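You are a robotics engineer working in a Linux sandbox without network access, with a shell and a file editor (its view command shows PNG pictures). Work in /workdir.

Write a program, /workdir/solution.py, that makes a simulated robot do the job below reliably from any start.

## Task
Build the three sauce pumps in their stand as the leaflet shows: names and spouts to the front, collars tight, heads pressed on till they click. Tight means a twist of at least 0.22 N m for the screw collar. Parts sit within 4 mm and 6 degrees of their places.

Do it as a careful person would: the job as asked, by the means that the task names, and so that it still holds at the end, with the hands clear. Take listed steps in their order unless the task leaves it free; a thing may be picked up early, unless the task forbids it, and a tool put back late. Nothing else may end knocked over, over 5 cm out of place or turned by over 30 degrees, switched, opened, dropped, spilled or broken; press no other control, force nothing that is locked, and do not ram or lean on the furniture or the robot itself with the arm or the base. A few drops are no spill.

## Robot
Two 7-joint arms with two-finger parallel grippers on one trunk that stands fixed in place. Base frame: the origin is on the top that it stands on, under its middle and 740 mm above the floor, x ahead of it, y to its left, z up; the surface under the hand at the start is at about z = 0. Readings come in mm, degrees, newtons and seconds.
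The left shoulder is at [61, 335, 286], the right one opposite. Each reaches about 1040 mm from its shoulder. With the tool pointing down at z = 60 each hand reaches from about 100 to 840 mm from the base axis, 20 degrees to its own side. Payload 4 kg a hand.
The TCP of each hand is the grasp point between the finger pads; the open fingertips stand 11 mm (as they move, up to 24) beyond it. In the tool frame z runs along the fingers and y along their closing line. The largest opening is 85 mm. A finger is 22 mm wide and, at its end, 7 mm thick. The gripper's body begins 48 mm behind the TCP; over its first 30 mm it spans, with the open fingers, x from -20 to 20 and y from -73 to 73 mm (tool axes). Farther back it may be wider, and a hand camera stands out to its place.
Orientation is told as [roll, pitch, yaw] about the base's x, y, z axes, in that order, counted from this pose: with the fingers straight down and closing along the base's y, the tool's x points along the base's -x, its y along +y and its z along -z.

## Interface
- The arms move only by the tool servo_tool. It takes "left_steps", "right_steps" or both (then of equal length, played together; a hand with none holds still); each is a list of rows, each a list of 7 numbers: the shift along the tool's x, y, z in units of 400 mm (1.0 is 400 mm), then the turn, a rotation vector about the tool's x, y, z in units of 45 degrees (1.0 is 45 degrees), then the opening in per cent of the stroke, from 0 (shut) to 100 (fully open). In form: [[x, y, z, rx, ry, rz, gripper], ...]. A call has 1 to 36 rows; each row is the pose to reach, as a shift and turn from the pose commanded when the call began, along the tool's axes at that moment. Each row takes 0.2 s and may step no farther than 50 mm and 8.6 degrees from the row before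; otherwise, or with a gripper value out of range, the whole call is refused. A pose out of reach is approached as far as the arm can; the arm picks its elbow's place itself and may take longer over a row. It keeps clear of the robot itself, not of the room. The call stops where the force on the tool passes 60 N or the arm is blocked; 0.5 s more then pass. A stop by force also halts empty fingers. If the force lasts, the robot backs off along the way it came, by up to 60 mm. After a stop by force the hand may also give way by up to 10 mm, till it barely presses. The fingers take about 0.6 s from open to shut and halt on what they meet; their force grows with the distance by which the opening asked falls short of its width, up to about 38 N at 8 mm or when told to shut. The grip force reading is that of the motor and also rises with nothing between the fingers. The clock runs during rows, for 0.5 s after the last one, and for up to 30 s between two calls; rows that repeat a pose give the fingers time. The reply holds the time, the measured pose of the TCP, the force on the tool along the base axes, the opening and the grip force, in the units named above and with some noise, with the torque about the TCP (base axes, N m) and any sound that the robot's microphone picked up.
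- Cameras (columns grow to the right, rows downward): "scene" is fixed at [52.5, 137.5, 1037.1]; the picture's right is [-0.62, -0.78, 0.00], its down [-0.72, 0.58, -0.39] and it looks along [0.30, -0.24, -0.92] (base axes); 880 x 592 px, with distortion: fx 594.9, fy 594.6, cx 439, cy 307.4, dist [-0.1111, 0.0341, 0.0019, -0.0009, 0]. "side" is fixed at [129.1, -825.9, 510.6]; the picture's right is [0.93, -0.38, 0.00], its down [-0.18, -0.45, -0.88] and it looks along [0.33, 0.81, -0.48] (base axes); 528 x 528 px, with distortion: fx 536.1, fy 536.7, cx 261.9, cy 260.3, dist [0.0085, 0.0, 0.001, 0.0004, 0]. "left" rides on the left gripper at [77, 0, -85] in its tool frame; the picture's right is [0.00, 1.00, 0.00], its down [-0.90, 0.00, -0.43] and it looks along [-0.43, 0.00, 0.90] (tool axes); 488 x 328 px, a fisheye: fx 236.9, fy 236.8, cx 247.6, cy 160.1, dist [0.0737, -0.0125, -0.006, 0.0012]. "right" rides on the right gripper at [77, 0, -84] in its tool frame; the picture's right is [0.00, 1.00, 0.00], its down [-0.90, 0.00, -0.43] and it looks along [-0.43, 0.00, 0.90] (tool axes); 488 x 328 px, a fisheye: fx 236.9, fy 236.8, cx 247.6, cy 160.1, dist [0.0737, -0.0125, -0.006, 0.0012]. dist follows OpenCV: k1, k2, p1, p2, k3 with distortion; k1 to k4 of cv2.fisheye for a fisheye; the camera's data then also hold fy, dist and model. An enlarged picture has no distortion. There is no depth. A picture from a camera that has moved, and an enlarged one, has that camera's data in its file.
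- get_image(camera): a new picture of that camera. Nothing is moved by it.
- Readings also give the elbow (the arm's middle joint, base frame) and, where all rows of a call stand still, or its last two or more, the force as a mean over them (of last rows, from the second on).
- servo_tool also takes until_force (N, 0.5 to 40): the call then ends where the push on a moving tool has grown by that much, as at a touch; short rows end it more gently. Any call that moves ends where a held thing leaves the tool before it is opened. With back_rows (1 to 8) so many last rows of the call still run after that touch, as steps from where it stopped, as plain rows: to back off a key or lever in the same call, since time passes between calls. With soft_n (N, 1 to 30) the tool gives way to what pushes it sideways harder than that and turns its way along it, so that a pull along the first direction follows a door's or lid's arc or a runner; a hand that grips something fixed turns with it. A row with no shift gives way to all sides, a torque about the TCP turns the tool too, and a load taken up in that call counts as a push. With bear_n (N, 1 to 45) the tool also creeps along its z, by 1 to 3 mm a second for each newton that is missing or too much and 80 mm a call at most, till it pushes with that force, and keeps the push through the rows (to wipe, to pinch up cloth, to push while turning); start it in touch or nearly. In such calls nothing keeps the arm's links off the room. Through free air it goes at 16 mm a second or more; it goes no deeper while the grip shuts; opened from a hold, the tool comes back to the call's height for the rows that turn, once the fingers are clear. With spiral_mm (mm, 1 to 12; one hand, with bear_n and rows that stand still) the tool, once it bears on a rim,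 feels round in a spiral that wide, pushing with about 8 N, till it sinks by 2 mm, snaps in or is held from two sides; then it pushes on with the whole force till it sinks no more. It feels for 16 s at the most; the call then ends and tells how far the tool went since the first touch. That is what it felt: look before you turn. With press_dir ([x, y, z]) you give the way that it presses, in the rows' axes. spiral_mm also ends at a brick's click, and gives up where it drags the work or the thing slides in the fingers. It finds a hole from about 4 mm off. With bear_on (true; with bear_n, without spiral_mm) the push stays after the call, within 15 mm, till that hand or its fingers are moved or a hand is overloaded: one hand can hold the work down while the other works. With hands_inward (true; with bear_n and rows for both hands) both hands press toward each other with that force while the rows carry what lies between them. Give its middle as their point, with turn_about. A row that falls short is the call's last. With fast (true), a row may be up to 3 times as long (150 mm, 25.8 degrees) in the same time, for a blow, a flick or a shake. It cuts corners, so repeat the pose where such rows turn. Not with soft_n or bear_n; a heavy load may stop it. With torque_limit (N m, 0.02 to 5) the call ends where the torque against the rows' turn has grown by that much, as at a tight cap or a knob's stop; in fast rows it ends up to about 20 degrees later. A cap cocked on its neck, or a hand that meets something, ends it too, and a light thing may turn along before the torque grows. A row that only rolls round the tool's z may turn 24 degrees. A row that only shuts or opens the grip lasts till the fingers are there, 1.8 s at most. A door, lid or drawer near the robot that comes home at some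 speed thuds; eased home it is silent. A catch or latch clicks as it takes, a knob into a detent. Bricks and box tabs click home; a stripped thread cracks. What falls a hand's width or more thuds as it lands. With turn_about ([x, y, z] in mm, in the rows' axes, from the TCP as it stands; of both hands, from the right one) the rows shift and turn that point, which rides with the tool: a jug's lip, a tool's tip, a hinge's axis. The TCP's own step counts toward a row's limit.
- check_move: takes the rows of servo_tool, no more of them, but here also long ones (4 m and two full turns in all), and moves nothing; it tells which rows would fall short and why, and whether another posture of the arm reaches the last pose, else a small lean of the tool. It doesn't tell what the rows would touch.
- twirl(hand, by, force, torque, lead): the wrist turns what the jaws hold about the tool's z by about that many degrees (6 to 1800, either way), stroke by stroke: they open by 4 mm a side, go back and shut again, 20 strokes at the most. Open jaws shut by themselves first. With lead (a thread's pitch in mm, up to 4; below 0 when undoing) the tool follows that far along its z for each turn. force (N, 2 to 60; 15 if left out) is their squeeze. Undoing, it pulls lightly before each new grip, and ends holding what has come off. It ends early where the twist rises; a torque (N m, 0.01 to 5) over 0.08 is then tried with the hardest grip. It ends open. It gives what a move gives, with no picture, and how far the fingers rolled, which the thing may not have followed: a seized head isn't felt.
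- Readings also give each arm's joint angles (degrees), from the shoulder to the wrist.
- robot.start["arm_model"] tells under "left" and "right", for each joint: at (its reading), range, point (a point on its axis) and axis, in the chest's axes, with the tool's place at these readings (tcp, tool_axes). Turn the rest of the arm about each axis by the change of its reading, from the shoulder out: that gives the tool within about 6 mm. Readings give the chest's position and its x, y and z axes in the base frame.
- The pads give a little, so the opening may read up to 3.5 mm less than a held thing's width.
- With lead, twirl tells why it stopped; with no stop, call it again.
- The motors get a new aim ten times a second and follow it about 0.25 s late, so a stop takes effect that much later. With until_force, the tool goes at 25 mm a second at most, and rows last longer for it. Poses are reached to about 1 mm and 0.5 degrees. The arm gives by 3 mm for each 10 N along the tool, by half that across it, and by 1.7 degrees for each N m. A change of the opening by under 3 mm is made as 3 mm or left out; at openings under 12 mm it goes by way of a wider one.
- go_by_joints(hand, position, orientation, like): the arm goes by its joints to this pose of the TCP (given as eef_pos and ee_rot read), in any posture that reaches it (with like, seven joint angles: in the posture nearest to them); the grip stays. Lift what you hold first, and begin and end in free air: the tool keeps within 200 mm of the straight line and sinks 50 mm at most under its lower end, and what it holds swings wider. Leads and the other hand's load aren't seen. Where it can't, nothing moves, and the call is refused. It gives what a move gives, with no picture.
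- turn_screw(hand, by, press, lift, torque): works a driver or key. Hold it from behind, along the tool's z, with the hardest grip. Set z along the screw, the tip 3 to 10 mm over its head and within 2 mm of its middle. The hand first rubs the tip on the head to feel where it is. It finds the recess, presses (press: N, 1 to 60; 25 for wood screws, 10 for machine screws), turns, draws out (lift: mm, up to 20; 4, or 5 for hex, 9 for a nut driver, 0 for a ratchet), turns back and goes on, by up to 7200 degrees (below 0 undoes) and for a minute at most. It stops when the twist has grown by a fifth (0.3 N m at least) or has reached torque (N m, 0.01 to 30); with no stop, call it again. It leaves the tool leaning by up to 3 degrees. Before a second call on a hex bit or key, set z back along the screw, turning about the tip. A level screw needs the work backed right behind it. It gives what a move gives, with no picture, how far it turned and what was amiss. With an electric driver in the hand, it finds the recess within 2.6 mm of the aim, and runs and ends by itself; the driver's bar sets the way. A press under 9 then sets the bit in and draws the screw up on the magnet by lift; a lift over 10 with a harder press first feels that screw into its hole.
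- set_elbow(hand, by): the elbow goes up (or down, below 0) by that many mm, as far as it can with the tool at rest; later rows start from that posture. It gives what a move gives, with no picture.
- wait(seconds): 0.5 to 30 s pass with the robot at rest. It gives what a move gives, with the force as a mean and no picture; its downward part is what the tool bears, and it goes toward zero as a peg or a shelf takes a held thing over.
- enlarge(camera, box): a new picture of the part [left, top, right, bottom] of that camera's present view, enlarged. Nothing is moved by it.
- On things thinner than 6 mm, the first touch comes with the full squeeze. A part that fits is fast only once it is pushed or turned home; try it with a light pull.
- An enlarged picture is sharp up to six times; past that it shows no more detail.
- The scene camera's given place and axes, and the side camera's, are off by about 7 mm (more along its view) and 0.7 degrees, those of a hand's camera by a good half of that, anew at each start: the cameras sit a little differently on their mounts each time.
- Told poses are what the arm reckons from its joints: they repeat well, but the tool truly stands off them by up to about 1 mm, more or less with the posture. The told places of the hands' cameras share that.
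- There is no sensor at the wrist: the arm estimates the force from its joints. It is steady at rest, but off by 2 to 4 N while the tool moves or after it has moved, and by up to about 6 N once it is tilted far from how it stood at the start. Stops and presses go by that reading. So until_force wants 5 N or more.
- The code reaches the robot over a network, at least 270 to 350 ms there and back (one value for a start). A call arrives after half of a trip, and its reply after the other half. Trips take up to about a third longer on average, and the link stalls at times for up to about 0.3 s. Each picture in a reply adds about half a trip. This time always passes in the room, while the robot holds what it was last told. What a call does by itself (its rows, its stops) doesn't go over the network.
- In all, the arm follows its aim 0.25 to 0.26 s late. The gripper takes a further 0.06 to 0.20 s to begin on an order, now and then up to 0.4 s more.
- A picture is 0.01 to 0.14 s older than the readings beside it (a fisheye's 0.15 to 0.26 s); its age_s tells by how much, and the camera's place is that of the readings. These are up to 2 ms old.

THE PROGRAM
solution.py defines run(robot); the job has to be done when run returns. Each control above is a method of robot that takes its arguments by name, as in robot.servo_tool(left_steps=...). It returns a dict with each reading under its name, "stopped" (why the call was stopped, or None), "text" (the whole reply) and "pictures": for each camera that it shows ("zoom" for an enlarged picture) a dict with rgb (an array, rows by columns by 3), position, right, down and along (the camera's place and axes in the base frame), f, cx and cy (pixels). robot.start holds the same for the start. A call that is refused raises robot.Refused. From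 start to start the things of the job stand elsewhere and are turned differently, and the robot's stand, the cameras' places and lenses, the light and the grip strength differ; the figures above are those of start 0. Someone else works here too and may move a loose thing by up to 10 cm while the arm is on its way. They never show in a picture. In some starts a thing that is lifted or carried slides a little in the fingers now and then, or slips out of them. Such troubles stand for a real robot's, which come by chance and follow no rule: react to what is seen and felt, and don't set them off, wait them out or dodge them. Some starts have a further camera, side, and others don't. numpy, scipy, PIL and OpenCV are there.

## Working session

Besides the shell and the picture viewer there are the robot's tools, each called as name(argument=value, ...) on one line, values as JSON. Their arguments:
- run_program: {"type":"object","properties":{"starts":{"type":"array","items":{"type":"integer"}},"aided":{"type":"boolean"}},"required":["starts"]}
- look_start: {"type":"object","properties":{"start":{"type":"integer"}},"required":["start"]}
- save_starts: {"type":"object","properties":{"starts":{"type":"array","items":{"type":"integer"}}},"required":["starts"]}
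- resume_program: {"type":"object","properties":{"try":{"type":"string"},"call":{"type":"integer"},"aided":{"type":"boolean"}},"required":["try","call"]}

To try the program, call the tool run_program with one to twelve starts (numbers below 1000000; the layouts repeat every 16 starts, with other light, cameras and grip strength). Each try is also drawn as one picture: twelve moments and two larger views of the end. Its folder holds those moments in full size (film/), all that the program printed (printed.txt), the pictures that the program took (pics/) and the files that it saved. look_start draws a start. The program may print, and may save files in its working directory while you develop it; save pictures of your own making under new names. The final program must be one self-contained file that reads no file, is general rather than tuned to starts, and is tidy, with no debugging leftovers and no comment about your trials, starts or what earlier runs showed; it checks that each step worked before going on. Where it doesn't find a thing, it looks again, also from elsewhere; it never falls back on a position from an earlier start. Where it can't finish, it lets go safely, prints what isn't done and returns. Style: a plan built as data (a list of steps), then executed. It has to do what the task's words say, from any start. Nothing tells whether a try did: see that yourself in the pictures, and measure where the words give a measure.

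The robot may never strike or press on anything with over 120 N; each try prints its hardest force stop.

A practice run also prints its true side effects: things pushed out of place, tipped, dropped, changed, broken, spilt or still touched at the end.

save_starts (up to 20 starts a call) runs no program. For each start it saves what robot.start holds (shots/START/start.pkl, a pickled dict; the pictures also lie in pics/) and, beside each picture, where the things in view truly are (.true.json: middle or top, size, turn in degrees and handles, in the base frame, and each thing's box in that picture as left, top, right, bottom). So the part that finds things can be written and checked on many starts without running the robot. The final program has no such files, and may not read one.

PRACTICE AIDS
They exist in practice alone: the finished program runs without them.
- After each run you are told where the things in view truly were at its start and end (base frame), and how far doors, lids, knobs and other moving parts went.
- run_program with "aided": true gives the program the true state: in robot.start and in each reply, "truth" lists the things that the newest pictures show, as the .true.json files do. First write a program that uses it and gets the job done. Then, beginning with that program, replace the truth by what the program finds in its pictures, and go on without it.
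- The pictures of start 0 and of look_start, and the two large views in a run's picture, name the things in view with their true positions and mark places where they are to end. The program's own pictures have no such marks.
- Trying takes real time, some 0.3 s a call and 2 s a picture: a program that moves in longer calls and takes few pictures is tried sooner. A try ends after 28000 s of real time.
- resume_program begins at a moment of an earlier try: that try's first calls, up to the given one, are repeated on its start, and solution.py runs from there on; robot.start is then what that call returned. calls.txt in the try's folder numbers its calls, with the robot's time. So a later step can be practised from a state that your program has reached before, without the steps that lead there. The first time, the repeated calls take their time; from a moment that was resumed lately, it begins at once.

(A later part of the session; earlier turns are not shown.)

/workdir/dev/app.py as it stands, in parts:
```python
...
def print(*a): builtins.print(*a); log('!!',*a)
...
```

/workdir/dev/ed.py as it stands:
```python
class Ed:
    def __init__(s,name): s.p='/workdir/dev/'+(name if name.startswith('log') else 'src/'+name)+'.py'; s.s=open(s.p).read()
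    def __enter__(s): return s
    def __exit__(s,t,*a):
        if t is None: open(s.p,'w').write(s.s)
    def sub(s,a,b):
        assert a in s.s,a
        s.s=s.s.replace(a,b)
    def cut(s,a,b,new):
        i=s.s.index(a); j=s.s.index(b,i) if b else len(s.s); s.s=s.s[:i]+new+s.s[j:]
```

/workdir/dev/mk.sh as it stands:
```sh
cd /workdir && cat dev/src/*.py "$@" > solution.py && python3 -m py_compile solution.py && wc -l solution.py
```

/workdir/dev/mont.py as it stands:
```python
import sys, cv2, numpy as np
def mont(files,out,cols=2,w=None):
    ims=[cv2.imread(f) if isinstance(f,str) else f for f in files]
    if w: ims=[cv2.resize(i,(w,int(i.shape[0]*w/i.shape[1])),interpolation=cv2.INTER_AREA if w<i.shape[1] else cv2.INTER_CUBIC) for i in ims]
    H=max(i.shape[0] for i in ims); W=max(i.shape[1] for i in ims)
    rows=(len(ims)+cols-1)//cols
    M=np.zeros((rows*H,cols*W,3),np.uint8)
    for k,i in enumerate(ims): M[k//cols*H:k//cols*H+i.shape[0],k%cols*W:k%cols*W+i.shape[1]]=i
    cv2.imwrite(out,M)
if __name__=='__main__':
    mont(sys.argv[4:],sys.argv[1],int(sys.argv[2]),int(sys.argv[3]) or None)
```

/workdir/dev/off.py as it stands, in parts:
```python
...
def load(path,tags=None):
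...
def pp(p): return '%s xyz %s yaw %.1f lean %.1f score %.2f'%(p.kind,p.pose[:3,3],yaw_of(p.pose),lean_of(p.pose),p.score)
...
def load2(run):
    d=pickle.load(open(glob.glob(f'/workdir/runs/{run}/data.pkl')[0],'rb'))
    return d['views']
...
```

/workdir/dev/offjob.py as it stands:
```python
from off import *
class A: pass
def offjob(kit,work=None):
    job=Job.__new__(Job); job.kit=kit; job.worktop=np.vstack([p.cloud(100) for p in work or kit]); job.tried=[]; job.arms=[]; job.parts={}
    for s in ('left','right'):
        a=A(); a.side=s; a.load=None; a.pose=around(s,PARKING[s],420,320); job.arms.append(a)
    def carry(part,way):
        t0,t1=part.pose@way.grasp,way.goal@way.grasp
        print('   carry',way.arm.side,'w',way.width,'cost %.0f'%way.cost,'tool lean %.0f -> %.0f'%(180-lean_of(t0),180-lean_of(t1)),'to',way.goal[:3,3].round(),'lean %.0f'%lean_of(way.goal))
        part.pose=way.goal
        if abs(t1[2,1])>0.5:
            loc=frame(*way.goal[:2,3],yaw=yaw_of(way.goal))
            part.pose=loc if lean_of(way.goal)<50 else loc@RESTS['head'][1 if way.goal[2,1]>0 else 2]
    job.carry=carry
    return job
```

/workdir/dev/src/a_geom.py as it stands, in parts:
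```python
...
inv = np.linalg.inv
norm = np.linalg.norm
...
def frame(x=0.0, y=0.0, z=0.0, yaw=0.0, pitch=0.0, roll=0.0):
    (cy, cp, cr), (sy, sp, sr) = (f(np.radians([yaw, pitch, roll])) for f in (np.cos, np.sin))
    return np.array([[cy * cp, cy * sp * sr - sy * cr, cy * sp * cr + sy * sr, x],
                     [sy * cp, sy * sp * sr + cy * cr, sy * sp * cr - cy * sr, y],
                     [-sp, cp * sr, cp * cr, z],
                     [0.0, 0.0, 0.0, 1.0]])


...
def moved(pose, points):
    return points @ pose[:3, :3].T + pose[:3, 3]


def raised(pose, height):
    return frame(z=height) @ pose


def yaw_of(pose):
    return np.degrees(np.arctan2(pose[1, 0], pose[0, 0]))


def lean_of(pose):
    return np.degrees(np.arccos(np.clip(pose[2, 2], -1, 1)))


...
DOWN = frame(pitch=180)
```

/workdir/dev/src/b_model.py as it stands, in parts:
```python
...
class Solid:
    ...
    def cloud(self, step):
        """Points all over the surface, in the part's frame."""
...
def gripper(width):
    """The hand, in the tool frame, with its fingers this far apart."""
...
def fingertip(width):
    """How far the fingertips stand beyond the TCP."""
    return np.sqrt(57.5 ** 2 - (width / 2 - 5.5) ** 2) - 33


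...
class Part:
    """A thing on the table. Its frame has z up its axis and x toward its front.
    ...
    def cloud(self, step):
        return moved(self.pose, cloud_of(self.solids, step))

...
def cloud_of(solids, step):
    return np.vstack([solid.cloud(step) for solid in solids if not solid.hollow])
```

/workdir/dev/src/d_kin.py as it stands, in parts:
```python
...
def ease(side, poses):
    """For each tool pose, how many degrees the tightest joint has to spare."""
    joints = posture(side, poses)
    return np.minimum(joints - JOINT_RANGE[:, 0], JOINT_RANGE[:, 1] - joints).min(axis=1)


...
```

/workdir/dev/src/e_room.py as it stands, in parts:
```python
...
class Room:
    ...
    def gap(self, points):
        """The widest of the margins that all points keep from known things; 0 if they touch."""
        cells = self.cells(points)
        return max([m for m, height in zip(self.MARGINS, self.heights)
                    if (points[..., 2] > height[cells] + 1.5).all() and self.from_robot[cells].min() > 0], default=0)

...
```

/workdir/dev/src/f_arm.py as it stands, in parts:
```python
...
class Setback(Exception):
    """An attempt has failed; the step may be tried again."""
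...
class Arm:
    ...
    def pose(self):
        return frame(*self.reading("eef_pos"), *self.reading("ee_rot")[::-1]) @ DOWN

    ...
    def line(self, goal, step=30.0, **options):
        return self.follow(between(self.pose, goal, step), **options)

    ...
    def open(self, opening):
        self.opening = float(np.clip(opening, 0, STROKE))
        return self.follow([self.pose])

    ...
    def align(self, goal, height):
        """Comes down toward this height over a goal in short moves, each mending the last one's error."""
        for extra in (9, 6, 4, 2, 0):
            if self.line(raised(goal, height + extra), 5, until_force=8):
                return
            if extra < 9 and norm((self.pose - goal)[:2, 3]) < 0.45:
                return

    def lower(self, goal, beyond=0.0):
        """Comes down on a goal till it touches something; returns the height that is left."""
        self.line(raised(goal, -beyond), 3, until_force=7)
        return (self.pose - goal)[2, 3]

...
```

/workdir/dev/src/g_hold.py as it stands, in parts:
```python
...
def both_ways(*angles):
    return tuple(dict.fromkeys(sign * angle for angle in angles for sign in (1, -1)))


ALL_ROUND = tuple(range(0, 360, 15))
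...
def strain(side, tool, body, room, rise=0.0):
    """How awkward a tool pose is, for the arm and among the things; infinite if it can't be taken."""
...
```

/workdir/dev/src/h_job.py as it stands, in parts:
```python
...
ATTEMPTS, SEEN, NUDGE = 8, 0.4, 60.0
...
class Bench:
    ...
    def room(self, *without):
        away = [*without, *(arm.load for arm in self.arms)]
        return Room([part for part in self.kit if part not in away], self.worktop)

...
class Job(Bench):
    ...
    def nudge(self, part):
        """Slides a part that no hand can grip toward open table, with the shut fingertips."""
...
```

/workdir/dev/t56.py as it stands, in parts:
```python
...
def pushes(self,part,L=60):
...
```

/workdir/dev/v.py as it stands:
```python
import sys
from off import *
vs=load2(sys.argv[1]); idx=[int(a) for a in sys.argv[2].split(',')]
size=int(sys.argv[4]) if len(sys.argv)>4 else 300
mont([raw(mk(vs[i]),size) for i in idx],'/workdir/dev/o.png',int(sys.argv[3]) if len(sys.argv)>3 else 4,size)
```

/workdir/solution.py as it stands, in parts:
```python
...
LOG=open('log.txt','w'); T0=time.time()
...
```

resume_program(try="021_start73", call=501, aided=true)

```text
start 73: the program ran to its end; ended at 1570 s after 101 calls; force stops 0; side effects: none; picture: runs/026_start73/film.png
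truly, at the start (base frame, mm): pump stand middle [456.0, -471.0, 13.0], turned -90.0 degrees; steak crock middle [567.0, -68.0, 39.0], turned -115.0 degrees; pump barrel middle [127.0, -656.0, 45.0], turned -28.0 degrees; pump plunger middle [322.0, -701.0, 30.0], turned -92.0 degrees; chili crock middle [450.0, -243.0, 39.0], turned -86.0 degrees; pump barrel middle [600.0, -758.0, 45.0], turned 24.0 degrees; pump plunger middle [388.0, -704.0, 30.0], turned -92.0 degrees; mustard crock middle [563.0, -179.0, 39.0], turned -156.0 degrees; pump barrel middle [519.0, -749.0, 45.0], turned -159.0 degrees; pump plunger middle [454.0, -706.0, 30.0], turned -92.0 degrees; drip pan middle [216.0, -473.0, 9.0], turned 32.0 degrees; screw collar middle [384.0, -106.0, 9.0], turned -117.0 degrees; pump head middle [237.0, -651.0, 11.0], turned -115.0 degrees; screw collar middle [334.0, -277.0, 9.0], turned 108.0 degrees; pump head middle [373.0, -640.0, 11.0], turned -94.0 degrees; screw collar middle [191.0, -242.0, 9.0], turned -102.0 degrees
truly, at the end (base frame, mm): pump stand middle [456.0, -471.0, 13.0], turned -90.0 degrees; steak crock middle [481.0, -383.0, 47.0], turned -90.0 degrees; pump barrel middle [482.0, -560.0, 63.0], turned 7.0 degrees; pump plunger middle [483.0, -560.0, 113.0], turned 117.0 degrees; chili crock middle [482.0, -472.0, 47.0], turned -89.0 degrees; pump barrel middle [482.0, -471.0, 63.0], turned -80.0 degrees; pump plunger middle [483.0, -472.0, 114.0], turned -75.0 degrees; mustard crock middle [482.0, -559.0, 47.0], turned -90.0 degrees; pump barrel middle [481.0, -384.0, 63.0], turned 128.0 degrees; pump plunger middle [482.0, -384.0, 113.0], turned -60.0 degrees; drip pan middle [216.0, -473.0, 9.0], turned 32.0 degrees; screw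 collar middle [482.0, -559.0, 84.0], turned 83.0 degrees; pump head middle [237.0, -651.0, 11.0], turned -115.0 degrees; screw collar middle [481.0, -383.0, 84.0], turned -97.0 degrees; pump head middle [373.0, -640.0, 11.0], turned -94.0 degrees; screw collar middle [482.0, -472.0, 84.0], turned 155.0 degrees
mustard plunger: it lies otherwise than it seemed
All three pumps are built.
```

```bash
cd /workdir; grep -v "^         \|picture" runs/026_start73/log.txt | sed 's/ q \[.*\]//' | grep "nudge\|seek \|way \|!!\|inspect 2\|misfit" | cut -c1-170; python dev/res2.py 021_start73 'steak head'
```

```text
  refit inspect 2 True plunger [ 362.2 -753.4    6. ] yaw 26.1 lean 90.0 sc 0.61 | true-est [0.2 0.5 0. ] dyaw 1 tilt 90 z [0.0, 12.0]
  seek plunger [ 362.2 -753.4    6. ] yaw 26.1 lean 90.0 sc 0.61 | true-est [0.2 0.5 0. ] dyaw 1 tilt 90 z [0.0, 12.0]
  refit inspect 2 True head [ 397.  -641.6    0. ] yaw 176.3 lean 0.0 sc 0.70 | true-est [-0.1  0.   0.5] dyaw -0 tilt 0 z [0.0, 21.0]
  refit inspect 2 True head [ 506.5 -640.6    0. ] yaw -171.9 lean 0.0 sc 0.66 | true-est [-109.7    4.     0.5] dyaw -12 tilt 0 z [0.0, 21.0]
  refit inspect 2 True head [ 259.4 -661.8    0. ] yaw 155.4 lean 0.0 sc 0.70 | true-est [-0.5  0.8  0.5] dyaw -0 tilt 0 z [0.0, 21.0]
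   #28 r handy_way/nudge servo 1  t 1389 [ 216.  -691.9  110.5] [-0.1 -0.1 68.1] F [-0.9  0.2 -0.7] w 0.0 
   #29 r handy_way/nudge servo 21  t 1394 [ 341.9 -739.7  130. ] [  13.7  -13.9 -137.2] F [-0.2  1.6 -0.7] w 0.0 
   #30 r handy_way/nudge servo 8  t 1397 [ 380.  -753.3   75.8] [ -0.1 -25.2 -89.6] F [-1.6 -0.6 -0.4] w 0.0 
   #31 r nudge/align servo 4 {'until_force': 8} t 1398 [ 379.8 -754.7   57.9] [  0.  -25.1 -90.2] F [-0.5 -1.6 -0.1] w 0.0 
   #32 r nudge/align servo 1 {'until_force': 8} t 1400 [ 379.7 -754.4   56. ] [  0.  -25.1 -90.2] F [-0.8  0.1 -0.8] w 0.0 
   #33 r nudge/lower servo 9 {'until_force': 7} t 1402 [ 379.5 -754.3   30.4] [  0.  -25.1 -89.7] F [-0.3 -0.1 -0.6] w 0.0 
   #34 r handy_way/nudge servo 14 {'until_force': 10} t 1406 [ 311.7 -754.6   30.5] [  0.2 -24.8 -90.2] F [ 0.6  0.8 -1.7] w 0.0 
   #35 r handy_way/nudge servo 2  t 1407 [ 311.4 -754.2   80.3] [  0.2 -24.8 -90.2] F [-0.9  1.9 -2.4] w 0.0 
  refit inspect 2 True plunger [ 311.9 -737.     7.2] yaw 128.1 lean 98.9 sc 0.42 | true-est [3.  2.9 2.6] dyaw -89 tilt 90 z [-2.0, 15.0]
  seek plunger [ 311.9 -737.     7.2] yaw 128.1 lean 98.9 sc 0.42 | true-est [3.  2.9 2.6] dyaw -89 tilt 90 z [-2.0, 15.0]
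!! mustard plunger: it lies otherwise than it seemed
  way right cost 92 lean 45 turn -105
  misfit [1.2 0.  0. ]
!! All three pumps are built.
1917 solution.py
resume 021_start73 call 687
```

resume_program(try="021_start73", call=687, aided=true)

```text
start 73: the program ran to its end; ended at 2493 s after 149 calls; force stops 0; side effects: none; picture: runs/027_start73/film.png
truly, at the start (base frame, mm): pump stand middle [456.0, -471.0, 13.0], turned -90.0 degrees; steak crock middle [567.0, -68.0, 39.0], turned -115.0 degrees; pump barrel middle [127.0, -656.0, 45.0], turned -28.0 degrees; pump plunger middle [322.0, -701.0, 30.0], turned -92.0 degrees; chili crock middle [450.0, -243.0, 39.0], turned -86.0 degrees; pump barrel middle [600.0, -758.0, 45.0], turned 24.0 degrees; pump plunger middle [388.0, -704.0, 30.0], turned -92.0 degrees; mustard crock middle [563.0, -179.0, 39.0], turned -156.0 degrees; pump barrel middle [519.0, -749.0, 45.0], turned -159.0 degrees; pump plunger middle [454.0, -706.0, 30.0], turned -92.0 degrees; drip pan middle [216.0, -473.0, 9.0], turned 32.0 degrees; screw collar middle [384.0, -106.0, 9.0], turned -117.0 degrees; pump head middle [237.0, -651.0, 11.0], turned -115.0 degrees; screw collar middle [334.0, -277.0, 9.0], turned 108.0 degrees; pump head middle [373.0, -640.0, 11.0], turned -94.0 degrees; screw collar middle [191.0, -242.0, 9.0], turned -102.0 degrees
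truly, at the end (base frame, mm): pump stand middle [456.0, -471.0, 13.0], turned -90.0 degrees; steak crock middle [481.0, -383.0, 47.0], turned -90.0 degrees; pump barrel middle [482.0, -560.0, 63.0], turned 7.0 degrees; pump plunger middle [340.0, -764.0, 6.0], turned 117.0 degrees; chili crock middle [482.0, -472.0, 47.0], turned -89.0 degrees; pump barrel middle [482.0, -471.0, 63.0], turned -80.0 degrees; pump plunger middle [483.0, -472.0, 114.0], turned -75.0 degrees; mustard crock middle [481.0, -559.0, 47.0], turned -90.0 degrees; pump barrel middle [481.0, -384.0, 63.0], turned 128.0 degrees; pump plunger middle [482.0, -384.0, 113.0], turned -60.0 degrees; drip pan middle [216.0, -473.0, 9.0], turned 32.0 degrees; screw collar middle [481.0, -559.0, 84.0], turned 83.0 degrees; pump head middle [237.0, -651.0, 11.0], turned -115.0 degrees; screw collar middle [481.0, -383.0, 84.0], turned -97.0 degrees; pump head middle [464.0, -237.0, 11.0], turned -60.0 degrees; screw collar middle [482.0, -472.0, 84.0], turned 155.0 degrees
steak head: no hand can take it as it lies
steak head: no hand can take it as it lies
steak head: no hand can take it as it lies
steak head: no hand can take it as it lies
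steak head: no hand can take it as it lies
steak head: no hand can take it as it lies
steak head: no hand can take it as it lies
steak head: no hand can take it as it lies
Not done: steak head
```

```bash
cd /workdir; grep -v "^         \|picture" runs/027_start73/log.txt | sed 's/ q \[.*\]//' | grep "nudge\|seek \|way \|!!\|misfit\|clear_r" | cut -c1-130 | head -20; cd dev; python v.py 027_start73 $(python - <<'E'
import sys; sys.path.insert(0,'.')
from off import *
vs=load2('027_start73'); I=[i for i,v in enumerate(vs) if 'inspect' in v['tag'] and 'take_stock' not in v['tag']]; O=[i for i,v in enumerate(vs) if 'overview' in v['tag']]
print(','.join(map(str,[O[-3],I[-2],I[-1]])))
E
) 3 420
```

```text
  seek head [ 480.3 -626.    19.9] yaw -179.7 lean 149.0 sc 0.48 | true-est [-84.9 -19.1   3.6] dyaw -4 tilt 0 z [0.0, 21.0]
   #24 r clear_round/pick servo 3  t 2014 [ 400.6 -642.5   73.3] [  0.1 -12.1 161.2] F [-1.2  0.4 -0.3] w 35.5 
   #32 r clear_round/pick servo 1  t 2026 [ 401.  -642.2   28.5] [  0.  -12.1 161.1] F [ 0.2  0.8 -0.5] w 26.0 
   #33 r clear_round/put_down servo 26  t 2032 [ 487.4 -223.9   58.9] [   0.   -11.7 -164.9] F [-0.3 -0.2 -0.9] w 26.0 
   #40 r clear_round/put_down servo 1  t 2043 [ 489.6 -223.8   28.2] [  -0.1  -12.  -165.1] F [-0.1 -0.3  0.8] w 35.5 
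   #41 r clear_round/put_down servo 2  t 2044 [ 489.5 -225.1   73.7] [  -0.1  -11.9 -165.1] F [-0.7  1.5 -1.7] w 35.5 
!! steak head: no hand can take it as it lies
  seek head [ 479.7 -627.7   21.3] yaw -178.9 lean 137.3 sc 0.68 | true-est [-220.2  -29.8    1.5] dyaw -26 tilt 0 z [0.0, 21.0]
!! steak head: no hand can take it as it lies
  seek head [ 479.7 -627.8   20.5] yaw -179.1 lean 137.3 sc 0.68 | true-est [-220.2  -29.8    2.2] dyaw -26 tilt 0 z [0.0, 21.0]
!! steak head: no hand can take it as it lies
  seek head [ 480.3 -627.6   20. ] yaw -179.4 lean 137.3 sc 0.64 | true-est [-220.9  -30.2    2.8] dyaw -26 tilt 0 z [0.0, 21.0]
!! steak head: no hand can take it as it lies
  seek head [ 479.8 -627.7   20.9] yaw -179.0 lean 137.3 sc 0.68 | true-est [-220.3  -29.9    1.9] dyaw -26 tilt 0 z [0.0, 21.0]
!! steak head: no hand can take it as it lies
  seek head [ 479.9 -627.6   20.5] yaw -179.2 lean 137.3 sc 0.67 | true-est [-220.5  -30.1    2.3] dyaw -26 tilt 0 z [0.0, 21.0]
!! steak head: no hand can take it as it lies
  seek head [ 479.4 -628.    21.5] yaw -179.1 lean 137.3 sc 0.69 | true-est [-219.9  -29.6    1.2] dyaw -26 tilt 0 z [0.0, 21.0]
!! steak head: no hand can take it as it lies
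  seek head [ 480.2 -627.6   20.1] yaw -179.3 lean 137.3 sc 0.65 | true-est [-220.8  -30.2    2.7] dyaw -26 tilt 0 z [0.0, 21.0]
```

View /workdir/dev/o.png

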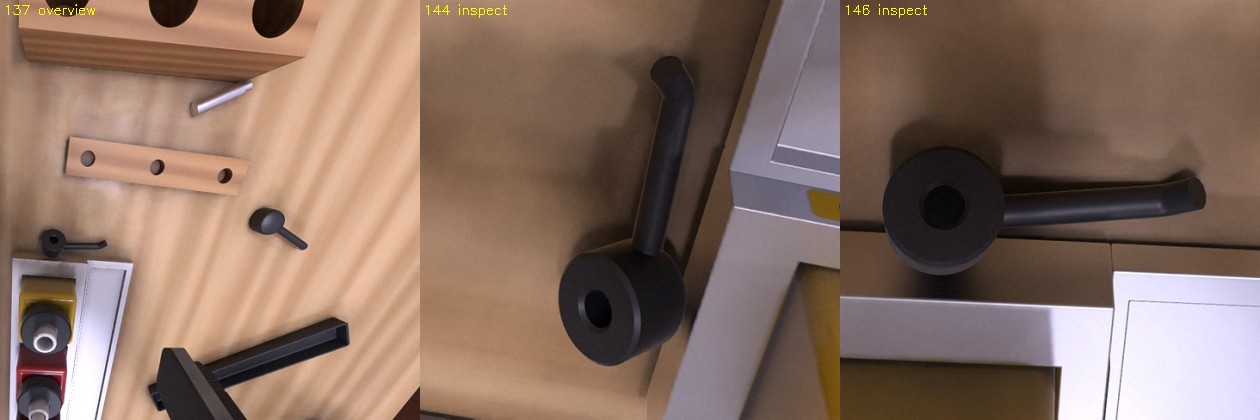

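```bash
cd /workdir && cat > /tmp/e.py <<'E'
import sys; sys.path.insert(0,'dev')
from ed import Ed
with Ed('h_job') as e:
    e.sub("""            for arm, turn, lean in itertools.product(self.arms, (0, 90, 180, 270), both_ways(0, 25)):
                tools = [track @ frame(behind + way, 0, 3 + abs(lean) / 5, turn, lean) @ DOWN @ frame(z=-fingertip(0))
                         for way in np.linspace(0, NUDGE + 8, 4)]
                cost = max(strain(arm.side, tool, hand, room, 70) for tool, room in zip(tools, [before] + [after] * 3))
                if space and cost < np.inf:
                    pushes.append((cost - space, arm, tools))
""","""            for arm, side, turn, lean in itertools.product(self.arms, both_ways(0, 7), ALL_ROUND[::6],
                                                           both_ways(0, 12, 25)):
                tools = [track @ frame(behind + way, side, 3 + abs(lean) / 5, turn, lean) @ DOWN
                         @ frame(z=-fingertip(0)) for way in np.linspace(0, NUDGE + 8, 4)]
                if space and strain(arm.side, tools[0], hand, before, 70) < np.inf:
                    cost = max(strain(arm.side, tool, hand, after, 70) for tool in tools) + 2 * abs(side) - space
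                    pushes += [(cost, arm, tools)] * (cost < np.inf)
""")
E
python /tmp/e.py; sh dev/mk.sh; cat dev/off.py | head -12; cat > dev/t57.py <<'E'
from offjob import *
class Stop(Exception): pass
def test(tag,kit,part,first):
    w=offjob(kit,first)
    for a in w.arms: a.open=lambda o:None
    def go(arm,goal): print(tag,arm.side,goal[:3,3].round(),'lean %.0f'%(180-lean_of(goal)),'yaw %.0f'%yaw_of(goal@DOWN),'%.1fs'%(time.time()-t)); raise Stop
    w.go=go; t=time.time()
    try: w.nudge(part)
    except Stop: pass
    except Setback as s: print(tag,s)
C=pickle.load(open('hem.pkl','rb'))
P=lambda kit:[Part(k,T,0.5,n) for k,n,T in kit]
for run,title,kit,i,first in C:
    kit=P(kit); test(run+title,kit,kit[i],P(first))
vs=load2('027_start73')
for j in (-1,-30,-50):
    kit=P(vs[j]['kit']); part=min(kit,key=lambda p:norm(p.pose[:3,3]-[480,-627,20])); test('027 '+pp(part),kit,part,P(C[3][4]))
E
cd dev && OMP_NUM_THREADS=1 python t57.py
```

```text
1821 solution.py
import sys,pickle,time,glob,os
sys.path.insert(0,'/workdir/dev')
from mont import mont
for _f in sorted(glob.glob('/workdir/dev/src/*.py')):
    exec(compile(open(_f).read(),_f,'exec'))
np.set_printoptions(precision=2,suppress=True,linewidth=170)
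def draw(view,parts,others=(),up=2,match=None):
    im=cv2.resize(view.rgb[:,:,::-1],None,fx=up,fy=up,interpolation=cv2.INTER_CUBIC)
    m=cv2.resize(view.clear(),None,fx=up,fy=up,interpolation=cv2.INTER_NEAREST)
    im[cv2.Canny(m*255,50,100)>0]=(255,0,0)
    for p in parts:
        pts,px,n,g=view.edges(p,[*parts,*others],step_for(p))Traceback (most recent call last):
  File "/workdir/dev/t57.py", line 14, in <module>
    kit=P(kit); test(run+title,kit,kit[i],P(first))
                ~~~~^^^^^^^^^^^^^^^^^^^^^^^^^^^^^^^
  File "/workdir/dev/t57.py", line 8, in test
    try: w.nudge(part)
         ~~~~~~~^^^^^^
  File "/workdir/dev/src/h_job.py", line 470, in nudge
    pushes += [(cost, arm, tools)] * (cost < np.inf)
              ~~~~~~~~~~~~~~~~~~~~~^~~~~~~~~~~~~~~~~
TypeError: can't multiply sequence by non-int of type 'numpy.bool'
```

```bash
cd /workdir && cat > /tmp/e.py <<'E'
import sys; sys.path.insert(0,'dev')
from ed import Ed
with Ed('h_job') as e:
    e.cut("""        before, after, hand = self.room(), self.room(part), cloud_of(gripper(0), 10)
""","""        arm.open(0)
        self.go(arm, raised(tools[0], 45))
""","""        before, after, part.score = self.room(), self.room(part), 0
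        options = [(cost, arm, start, end) for arm in self.arms
                   for cost, start, end in pushes(arm.side, part, before, after) if cost < np.inf]
        if not options:
            raise Setback("no hand can take it as it lies")
        _, arm, start, end = min(options, key=lambda option: option[0])
""")
    e.sub("raised(tools[0], 45)","raised(start, 45)"); e.sub("arm.align(tools[0], 20)","arm.align(start, 20)")
    e.sub("arm.lower(tools[0])","arm.lower(start)"); e.sub("arm.line(tools[-1], 5","arm.line(end, 5"); e.sub("(arm.pose - tools[0])","(arm.pose - start)")
    e.sub("ATTEMPTS, SEEN, NUDGE = 8, 0.4, 60.0","ATTEMPTS, SEEN = 8, 0.4")
with Ed('g_hold') as e:
    e.sub("""def alike(kind, pose):
""","""def pushes(side, part, before, after, length=60):
    \"\"\"The ways to slide a part with the shut fingertips, as (cost, start, end), in the room with and without it.\"\"\"
    points, hand = part.cloud(5), cloud_of(gripper(0), 10)
    base = points[points[:, 2] < points[:, 2].min() + 15]
    for heading in ALL_ROUND:
        track = frame(*base.mean(0)[:2], yaw=heading)
        behind = moved(inv(track), base)[:, 0].min() - 15
        space = sum(min(after.space(points + way * track[:3, 0]).min(), 40) for way in (length / 2, length))
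        for offset, turn, lean in itertools.product(both_ways(0, 7), (0, 90, 180, 270), both_ways(0, 12, 25)):
            tools = [track @ frame(behind + way, offset, 3 + abs(lean) / 5, turn, lean) @ DOWN @ frame(z=-fingertip(0))
                     for way in np.linspace(0, length + 8, 4)]
            if space and strain(side, tools[0], hand, before, 70) < np.inf:
                cost = max(strain(side, tool, hand, after, 70) for tool in tools)
                yield cost + 2 * abs(offset) - space, tools[0], tools[-1]


def alike(kind, pose):
""")
E
python /tmp/e.py; sh dev/mk.sh; grep -n "def nudge" -A20 dev/src/h_job.py; cd dev && OMP_NUM_THREADS=1 python t57.py
```

```text
1826 solution.py
455:    def nudge(self, part):
456-        """Slides a part that no hand can grip toward open table, with the shut fingertips."""
457-        before, after, part.score = self.room(), self.room(part), 0
458-        options = [(cost, arm, start, end) for arm in self.arms
459-                   for cost, start, end in pushes(arm.side, part, before, after) if cost < np.inf]
460-        if not options:
461-            raise Setback("no hand can take it as it lies")
462-        _, arm, start, end = min(options, key=lambda option: option[0])
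463-        arm.open(0)
464-        self.go(arm, raised(start, 45))
465-        arm.align(start, 20)
466-        if arm.lower(start) < 2.5:
467-            arm.line(end, 5, until_force=10)
468-            part.pose = frame(*(arm.pose - start)[:2, 3]) @ part.pose
469-        arm.shift([0, 0, 50])
470-        arm.opening = STROKE
471-
472-    def outlook(self, part, pose, goals_of):
473-        """The cost of carrying a part to one of its goals from another pose."""
474-        here, part.pose = part.pose, pose
475-        ways = self.ways(part, goals_of(part))
021_start85mustard barrel no hand can take it as it lies
021_start95mustard barrel no hand can take it as it lies
021_start95chili head left [ 508. -210.   75.] lean 25 yaw 45 2.4s
021_start73steak head right [ 506. -647.   74.] lean 12 yaw 75 0.9s
021_start73mustard plunger right [ 378. -752.   75.] lean 25 yaw -90 1.1s
021_start91mustard barrel right [ 522. -258.   74.] lean 12 yaw 45 1.5s
027 head xyz [ 479.64 -628.     20.08] yaw -178.8 lean 137.3 score 0.50 no hand can take it as it lies
027 head xyz [ 480.3  -627.57   19.97] yaw -179.4 lean 137.3 score 0.50 no hand can take it as it lies
027 head xyz [ 479.88 -626.23   20.41] yaw -179.3 lean 149.0 score 0.50 no hand can take it as it lies
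```

```bash
cd /workdir/dev && cat > t58.py <<'E'
from offjob import *
C=pickle.load(open('hem.pkl','rb')); P=lambda kit:[Part(k,T,0.5,n) for k,n,T in kit]
vs=load2('027_start73'); kit=P(vs[-1]['kit']); part=min(kit,key=lambda p:norm(p.pose[:3,3]-[480,-627,20])); w=offjob(kit,P(C[3][4]))
before,after=w.room(),w.room(part)
points, hand = part.cloud(5), cloud_of(gripper(0), 10)
print(points.min(0),points.max(0)); print([pp(p)[:60] for p in kit if norm((p.pose-part.pose)[:2,3])<150])
base = points[points[:, 2] < points[:, 2].min() + 15]
for heading in (0,165,180,195,210,225,240,315,330,345):
    track = frame(*base.mean(0)[:2], yaw=heading); behind = moved(inv(track), base)[:, 0].min() - 15
    space = [after.space(points + way * track[:3, 0]).min() for way in (30,60)]
    G=[]
    for offset, turn, lean in itertools.product(both_ways(0, 7), (0, 90, 180, 270), both_ways(0, 12, 25)):
        tools = [track @ frame(behind + way, offset, 3 + abs(lean) / 5, turn, lean) @ DOWN @ frame(z=-fingertip(0)) for way in np.linspace(0,68, 4)]
        G.append([before.gap(moved(tools[0],hand))>0]+[after.gap(moved(t,hand))>0 for t in tools]+[ease('right',tools).min()>2])
    G=np.array(G); print(heading,np.round(space),G.sum(0),G.all(1).sum())
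E
OMP_NUM_THREADS=1 python t58.py
```

```text
[ 419.36 -637.66   -2.42] [ 494.35 -606.97   28.88]
['crock xyz [ 482.7  -560.02    8.  ] yaw 179.5 lean 0.0 score', 'plunger rack xyz [ 388.88 -704.55    0.  ] yaw 87.9 lean 0.0', 'collar xyz [ 481.09 -559.36   75.5 ] yaw 179.7 lean 0.0 scor', 'barrel xyz [ 482.51 -560.66   18.2 ] yaw 89.7 lean 0.0 score', 'head xyz [ 479.64 -628.     20.08] yaw -178.8 lean 137.3 sco']
0 [0. 0.] [32 32 26 16 10 60] 10
165 [0. 0.] [ 6 24 16 10  6 48] 2
180 [0. 0.] [ 8  8 10 10 20 60] 6
195 [ 8. 15.] [ 0  0  5 12 30 60] 0
210 [15. 21.] [ 0  0  0 10 34 51] 0
225 [21. 10.] [ 0  0  0 14 34 42] 0
240 [25.  0.] [ 0  0  0 16 44 42] 0
315 [19.  6.] [ 0  0  0 18 36 39] 0
330 [13.  0.] [ 0  0  0  9 25 39] 0
345 [6. 0.] [ 0  0  4  9 13 47] 0
```

```bash
cd /workdir && cat > /tmp/e.py <<'E'
import sys; sys.path.insert(0,'dev')
from ed import Ed
with Ed('g_hold') as e:
    e.sub("""        space = sum(min(after.space(points + way * track[:3, 0]).min(), 40) for way in (length / 2, length))
""","""        space = [min(np.percentile(after.space(points + way * track[:3, 0]), 8), 40) for way in (length / 2, length)]
""")
    e.sub("if space and strain","if all(space) and strain"); e.sub("abs(offset) - space,","abs(offset) - sum(space),")
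E
python /tmp/e.py; cd dev && OMP_NUM_THREADS=1 python t57.py; cd ..; python dev/res2.py 021_start73 'steak head'
```

```text
021_start85mustard barrel no hand can take it as it lies
021_start95mustard barrel no hand can take it as it lies
021_start95chili head left [ 508. -210.   75.] lean 25 yaw 45 1.9s
021_start73steak head right [ 510. -628.   74.] lean 12 yaw 90 0.8s
021_start73mustard plunger right [ 378. -752.   75.] lean 25 yaw -90 1.0s
021_start91mustard barrel right [ 525. -256.   74.] lean 12 yaw -150 1.3s
027 head xyz [ 479.64 -628.     20.08] yaw -178.8 lean 137.3 score 0.50 right [ 509. -627.   74.] lean 12 yaw 90 1.0s
027 head xyz [ 480.3  -627.57   19.97] yaw -179.4 lean 137.3 score 0.50 right [ 510. -633.   74.] lean 12 yaw 90 0.9s
027 head xyz [ 479.88 -626.23   20.41] yaw -179.3 lean 149.0 score 0.50 right [ 510. -633.   74.] lean 12 yaw 90 1.0s
1923 solution.py
resume 021_start73 call 687
```

resume_program(try="021_start73", call=687, aided=true)

```text
start 73: the program ran to its end; ended at 2538 s after 210 calls; force stops 0; side effects: none; picture: runs/028_start73/film.png
truly, at the start (base frame, mm): pump stand middle [456.0, -471.0, 13.0], turned -90.0 degrees; steak crock middle [567.0, -68.0, 39.0], turned -115.0 degrees; pump barrel middle [127.0, -656.0, 45.0], turned -28.0 degrees; pump plunger middle [322.0, -701.0, 30.0], turned -92.0 degrees; chili crock middle [450.0, -243.0, 39.0], turned -86.0 degrees; pump barrel middle [600.0, -758.0, 45.0], turned 24.0 degrees; pump plunger middle [388.0, -704.0, 30.0], turned -92.0 degrees; mustard crock middle [563.0, -179.0, 39.0], turned -156.0 degrees; pump barrel middle [519.0, -749.0, 45.0], turned -159.0 degrees; pump plunger middle [454.0, -706.0, 30.0], turned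 -92.0 degrees; drip pan middle [216.0, -473.0, 9.0], turned 32.0 degrees; screw collar middle [384.0, -106.0, 9.0], turned -117.0 degrees; pump head middle [237.0, -651.0, 11.0], turned -115.0 degrees; screw collar middle [334.0, -277.0, 9.0], turned 108.0 degrees; pump head middle [373.0, -640.0, 11.0], turned -94.0 degrees; screw collar middle [191.0, -242.0, 9.0], turned -102.0 degrees
truly, at the end (base frame, mm): pump stand middle [456.0, -471.0, 13.0], turned -90.0 degrees; steak crock middle [481.0, -384.0, 47.0], turned -90.0 degrees; pump barrel middle [482.0, -560.0, 63.0], turned 7.0 degrees; pump plunger middle [340.0, -764.0, 6.0], turned 117.0 degrees; chili crock middle [482.0, -472.0, 47.0], turned -89.0 degrees; pump barrel middle [482.0, -471.0, 63.0], turned -80.0 degrees; pump plunger middle [483.0, -472.0, 114.0], turned -75.0 degrees; mustard crock middle [481.0, -559.0, 47.0], turned -90.0 degrees; pump barrel middle [481.0, -384.0, 63.0], turned 128.0 degrees; pump plunger middle [482.0, -384.0, 113.0], turned -60.0 degrees; drip pan middle [216.0, -473.0, 9.0], turned 32.0 degrees; screw collar middle [481.0, -559.0, 84.0], turned 83.0 degrees; pump head middle [237.0, -651.0, 11.0], turned -115.0 degrees; screw collar middle [481.0, -384.0, 84.0], turned -97.0 degrees; pump head middle [464.0, -237.0, 11.0], turned -60.0 degrees; screw collar middle [482.0, -472.0, 84.0], turned 155.0 degrees
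All three pumps are built.
```

```bash
cd /workdir; grep -v "^         \|picture" runs/028_start73/log.txt | sed 's/ q \[.*\]//' | grep "handy_way/nudge servo .* {\|^  seek \|  way \|!!\|misfit\|refit check" | cut -c1-130 | head -14; sh dev/mk.sh; grep -c "LOG\|pickle" solution.py; awk 'length>120' solution.py | wc -l; python -m pyflakes solution.py 2>&1 | head
```

```text
  seek head [ 480.1 -626.    20.2] yaw -180.0 lean 149.2 sc 0.49 | true-est [-84.9 -19.2   3.8] dyaw -4 tilt 0 z [0.0, 21.0]
   #47 r handy_way/nudge servo 14 {'until_force': 10} t 2067 [ 442.5 -633.7   29.4] [  0.3 -11.8  90.1] F [-1.6 -0.7 -0.5] w 0.0 
  seek head [ 420.8 -619.2    0.2] yaw 172.9 lean 10.1 sc 0.44 | true-est [-158.6  -35.     4.7] dyaw -18 tilt 0 z [0.0, 21.0]
   #84 r handy_way/nudge servo 14 {'until_force': 10} t 2183 [ 407.3 -635.9   31.1] [ -0.2 -25.   75.2] F [-1.5  0.   1.9] w 0.0 
  seek head [ 434.7 -636.    13. ] yaw 168.7 lean 90.0 sc 0.59 | true-est [-176.5  -30.     1.8] dyaw -14 tilt 0 z [0.0, 21.0]
   #119 r handy_way/nudge servo 14 {'until_force': 10} t 2296 [ 397.2 -632.6   30.1] [  0.  -24.8  90.3] F [ 0.8  0.  -0.9] w 0.0 
  seek head [ 372.4 -631.2   13. ] yaw 171.5 lean 90.0 sc 0.61 | true-est [-113.5  -33.7    1.8] dyaw -17 tilt 0 z [0.0, 21.0]
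  seek head [ 281.8 -533.     0. ] yaw -15.6 lean 0.0 sc 0.70 | true-est [ -67.9 -111.5    0.5] dyaw 171 tilt 0 z [0.0, 21.0]
  way right cost 43 lean 36 turn -150
  refit check 2 True head [ 481.8 -384.6  131.2] yaw 179.1 lean 0.6 sc 0.69 | true-est [   6.3  147.3 -130.6] dyaw 31 tilt 0 z [0.
  misfit [0.3 1.2 0.9]
!! All three pumps are built.
1826 solution.py
0
0
python3.13: No module named pyflakes
```

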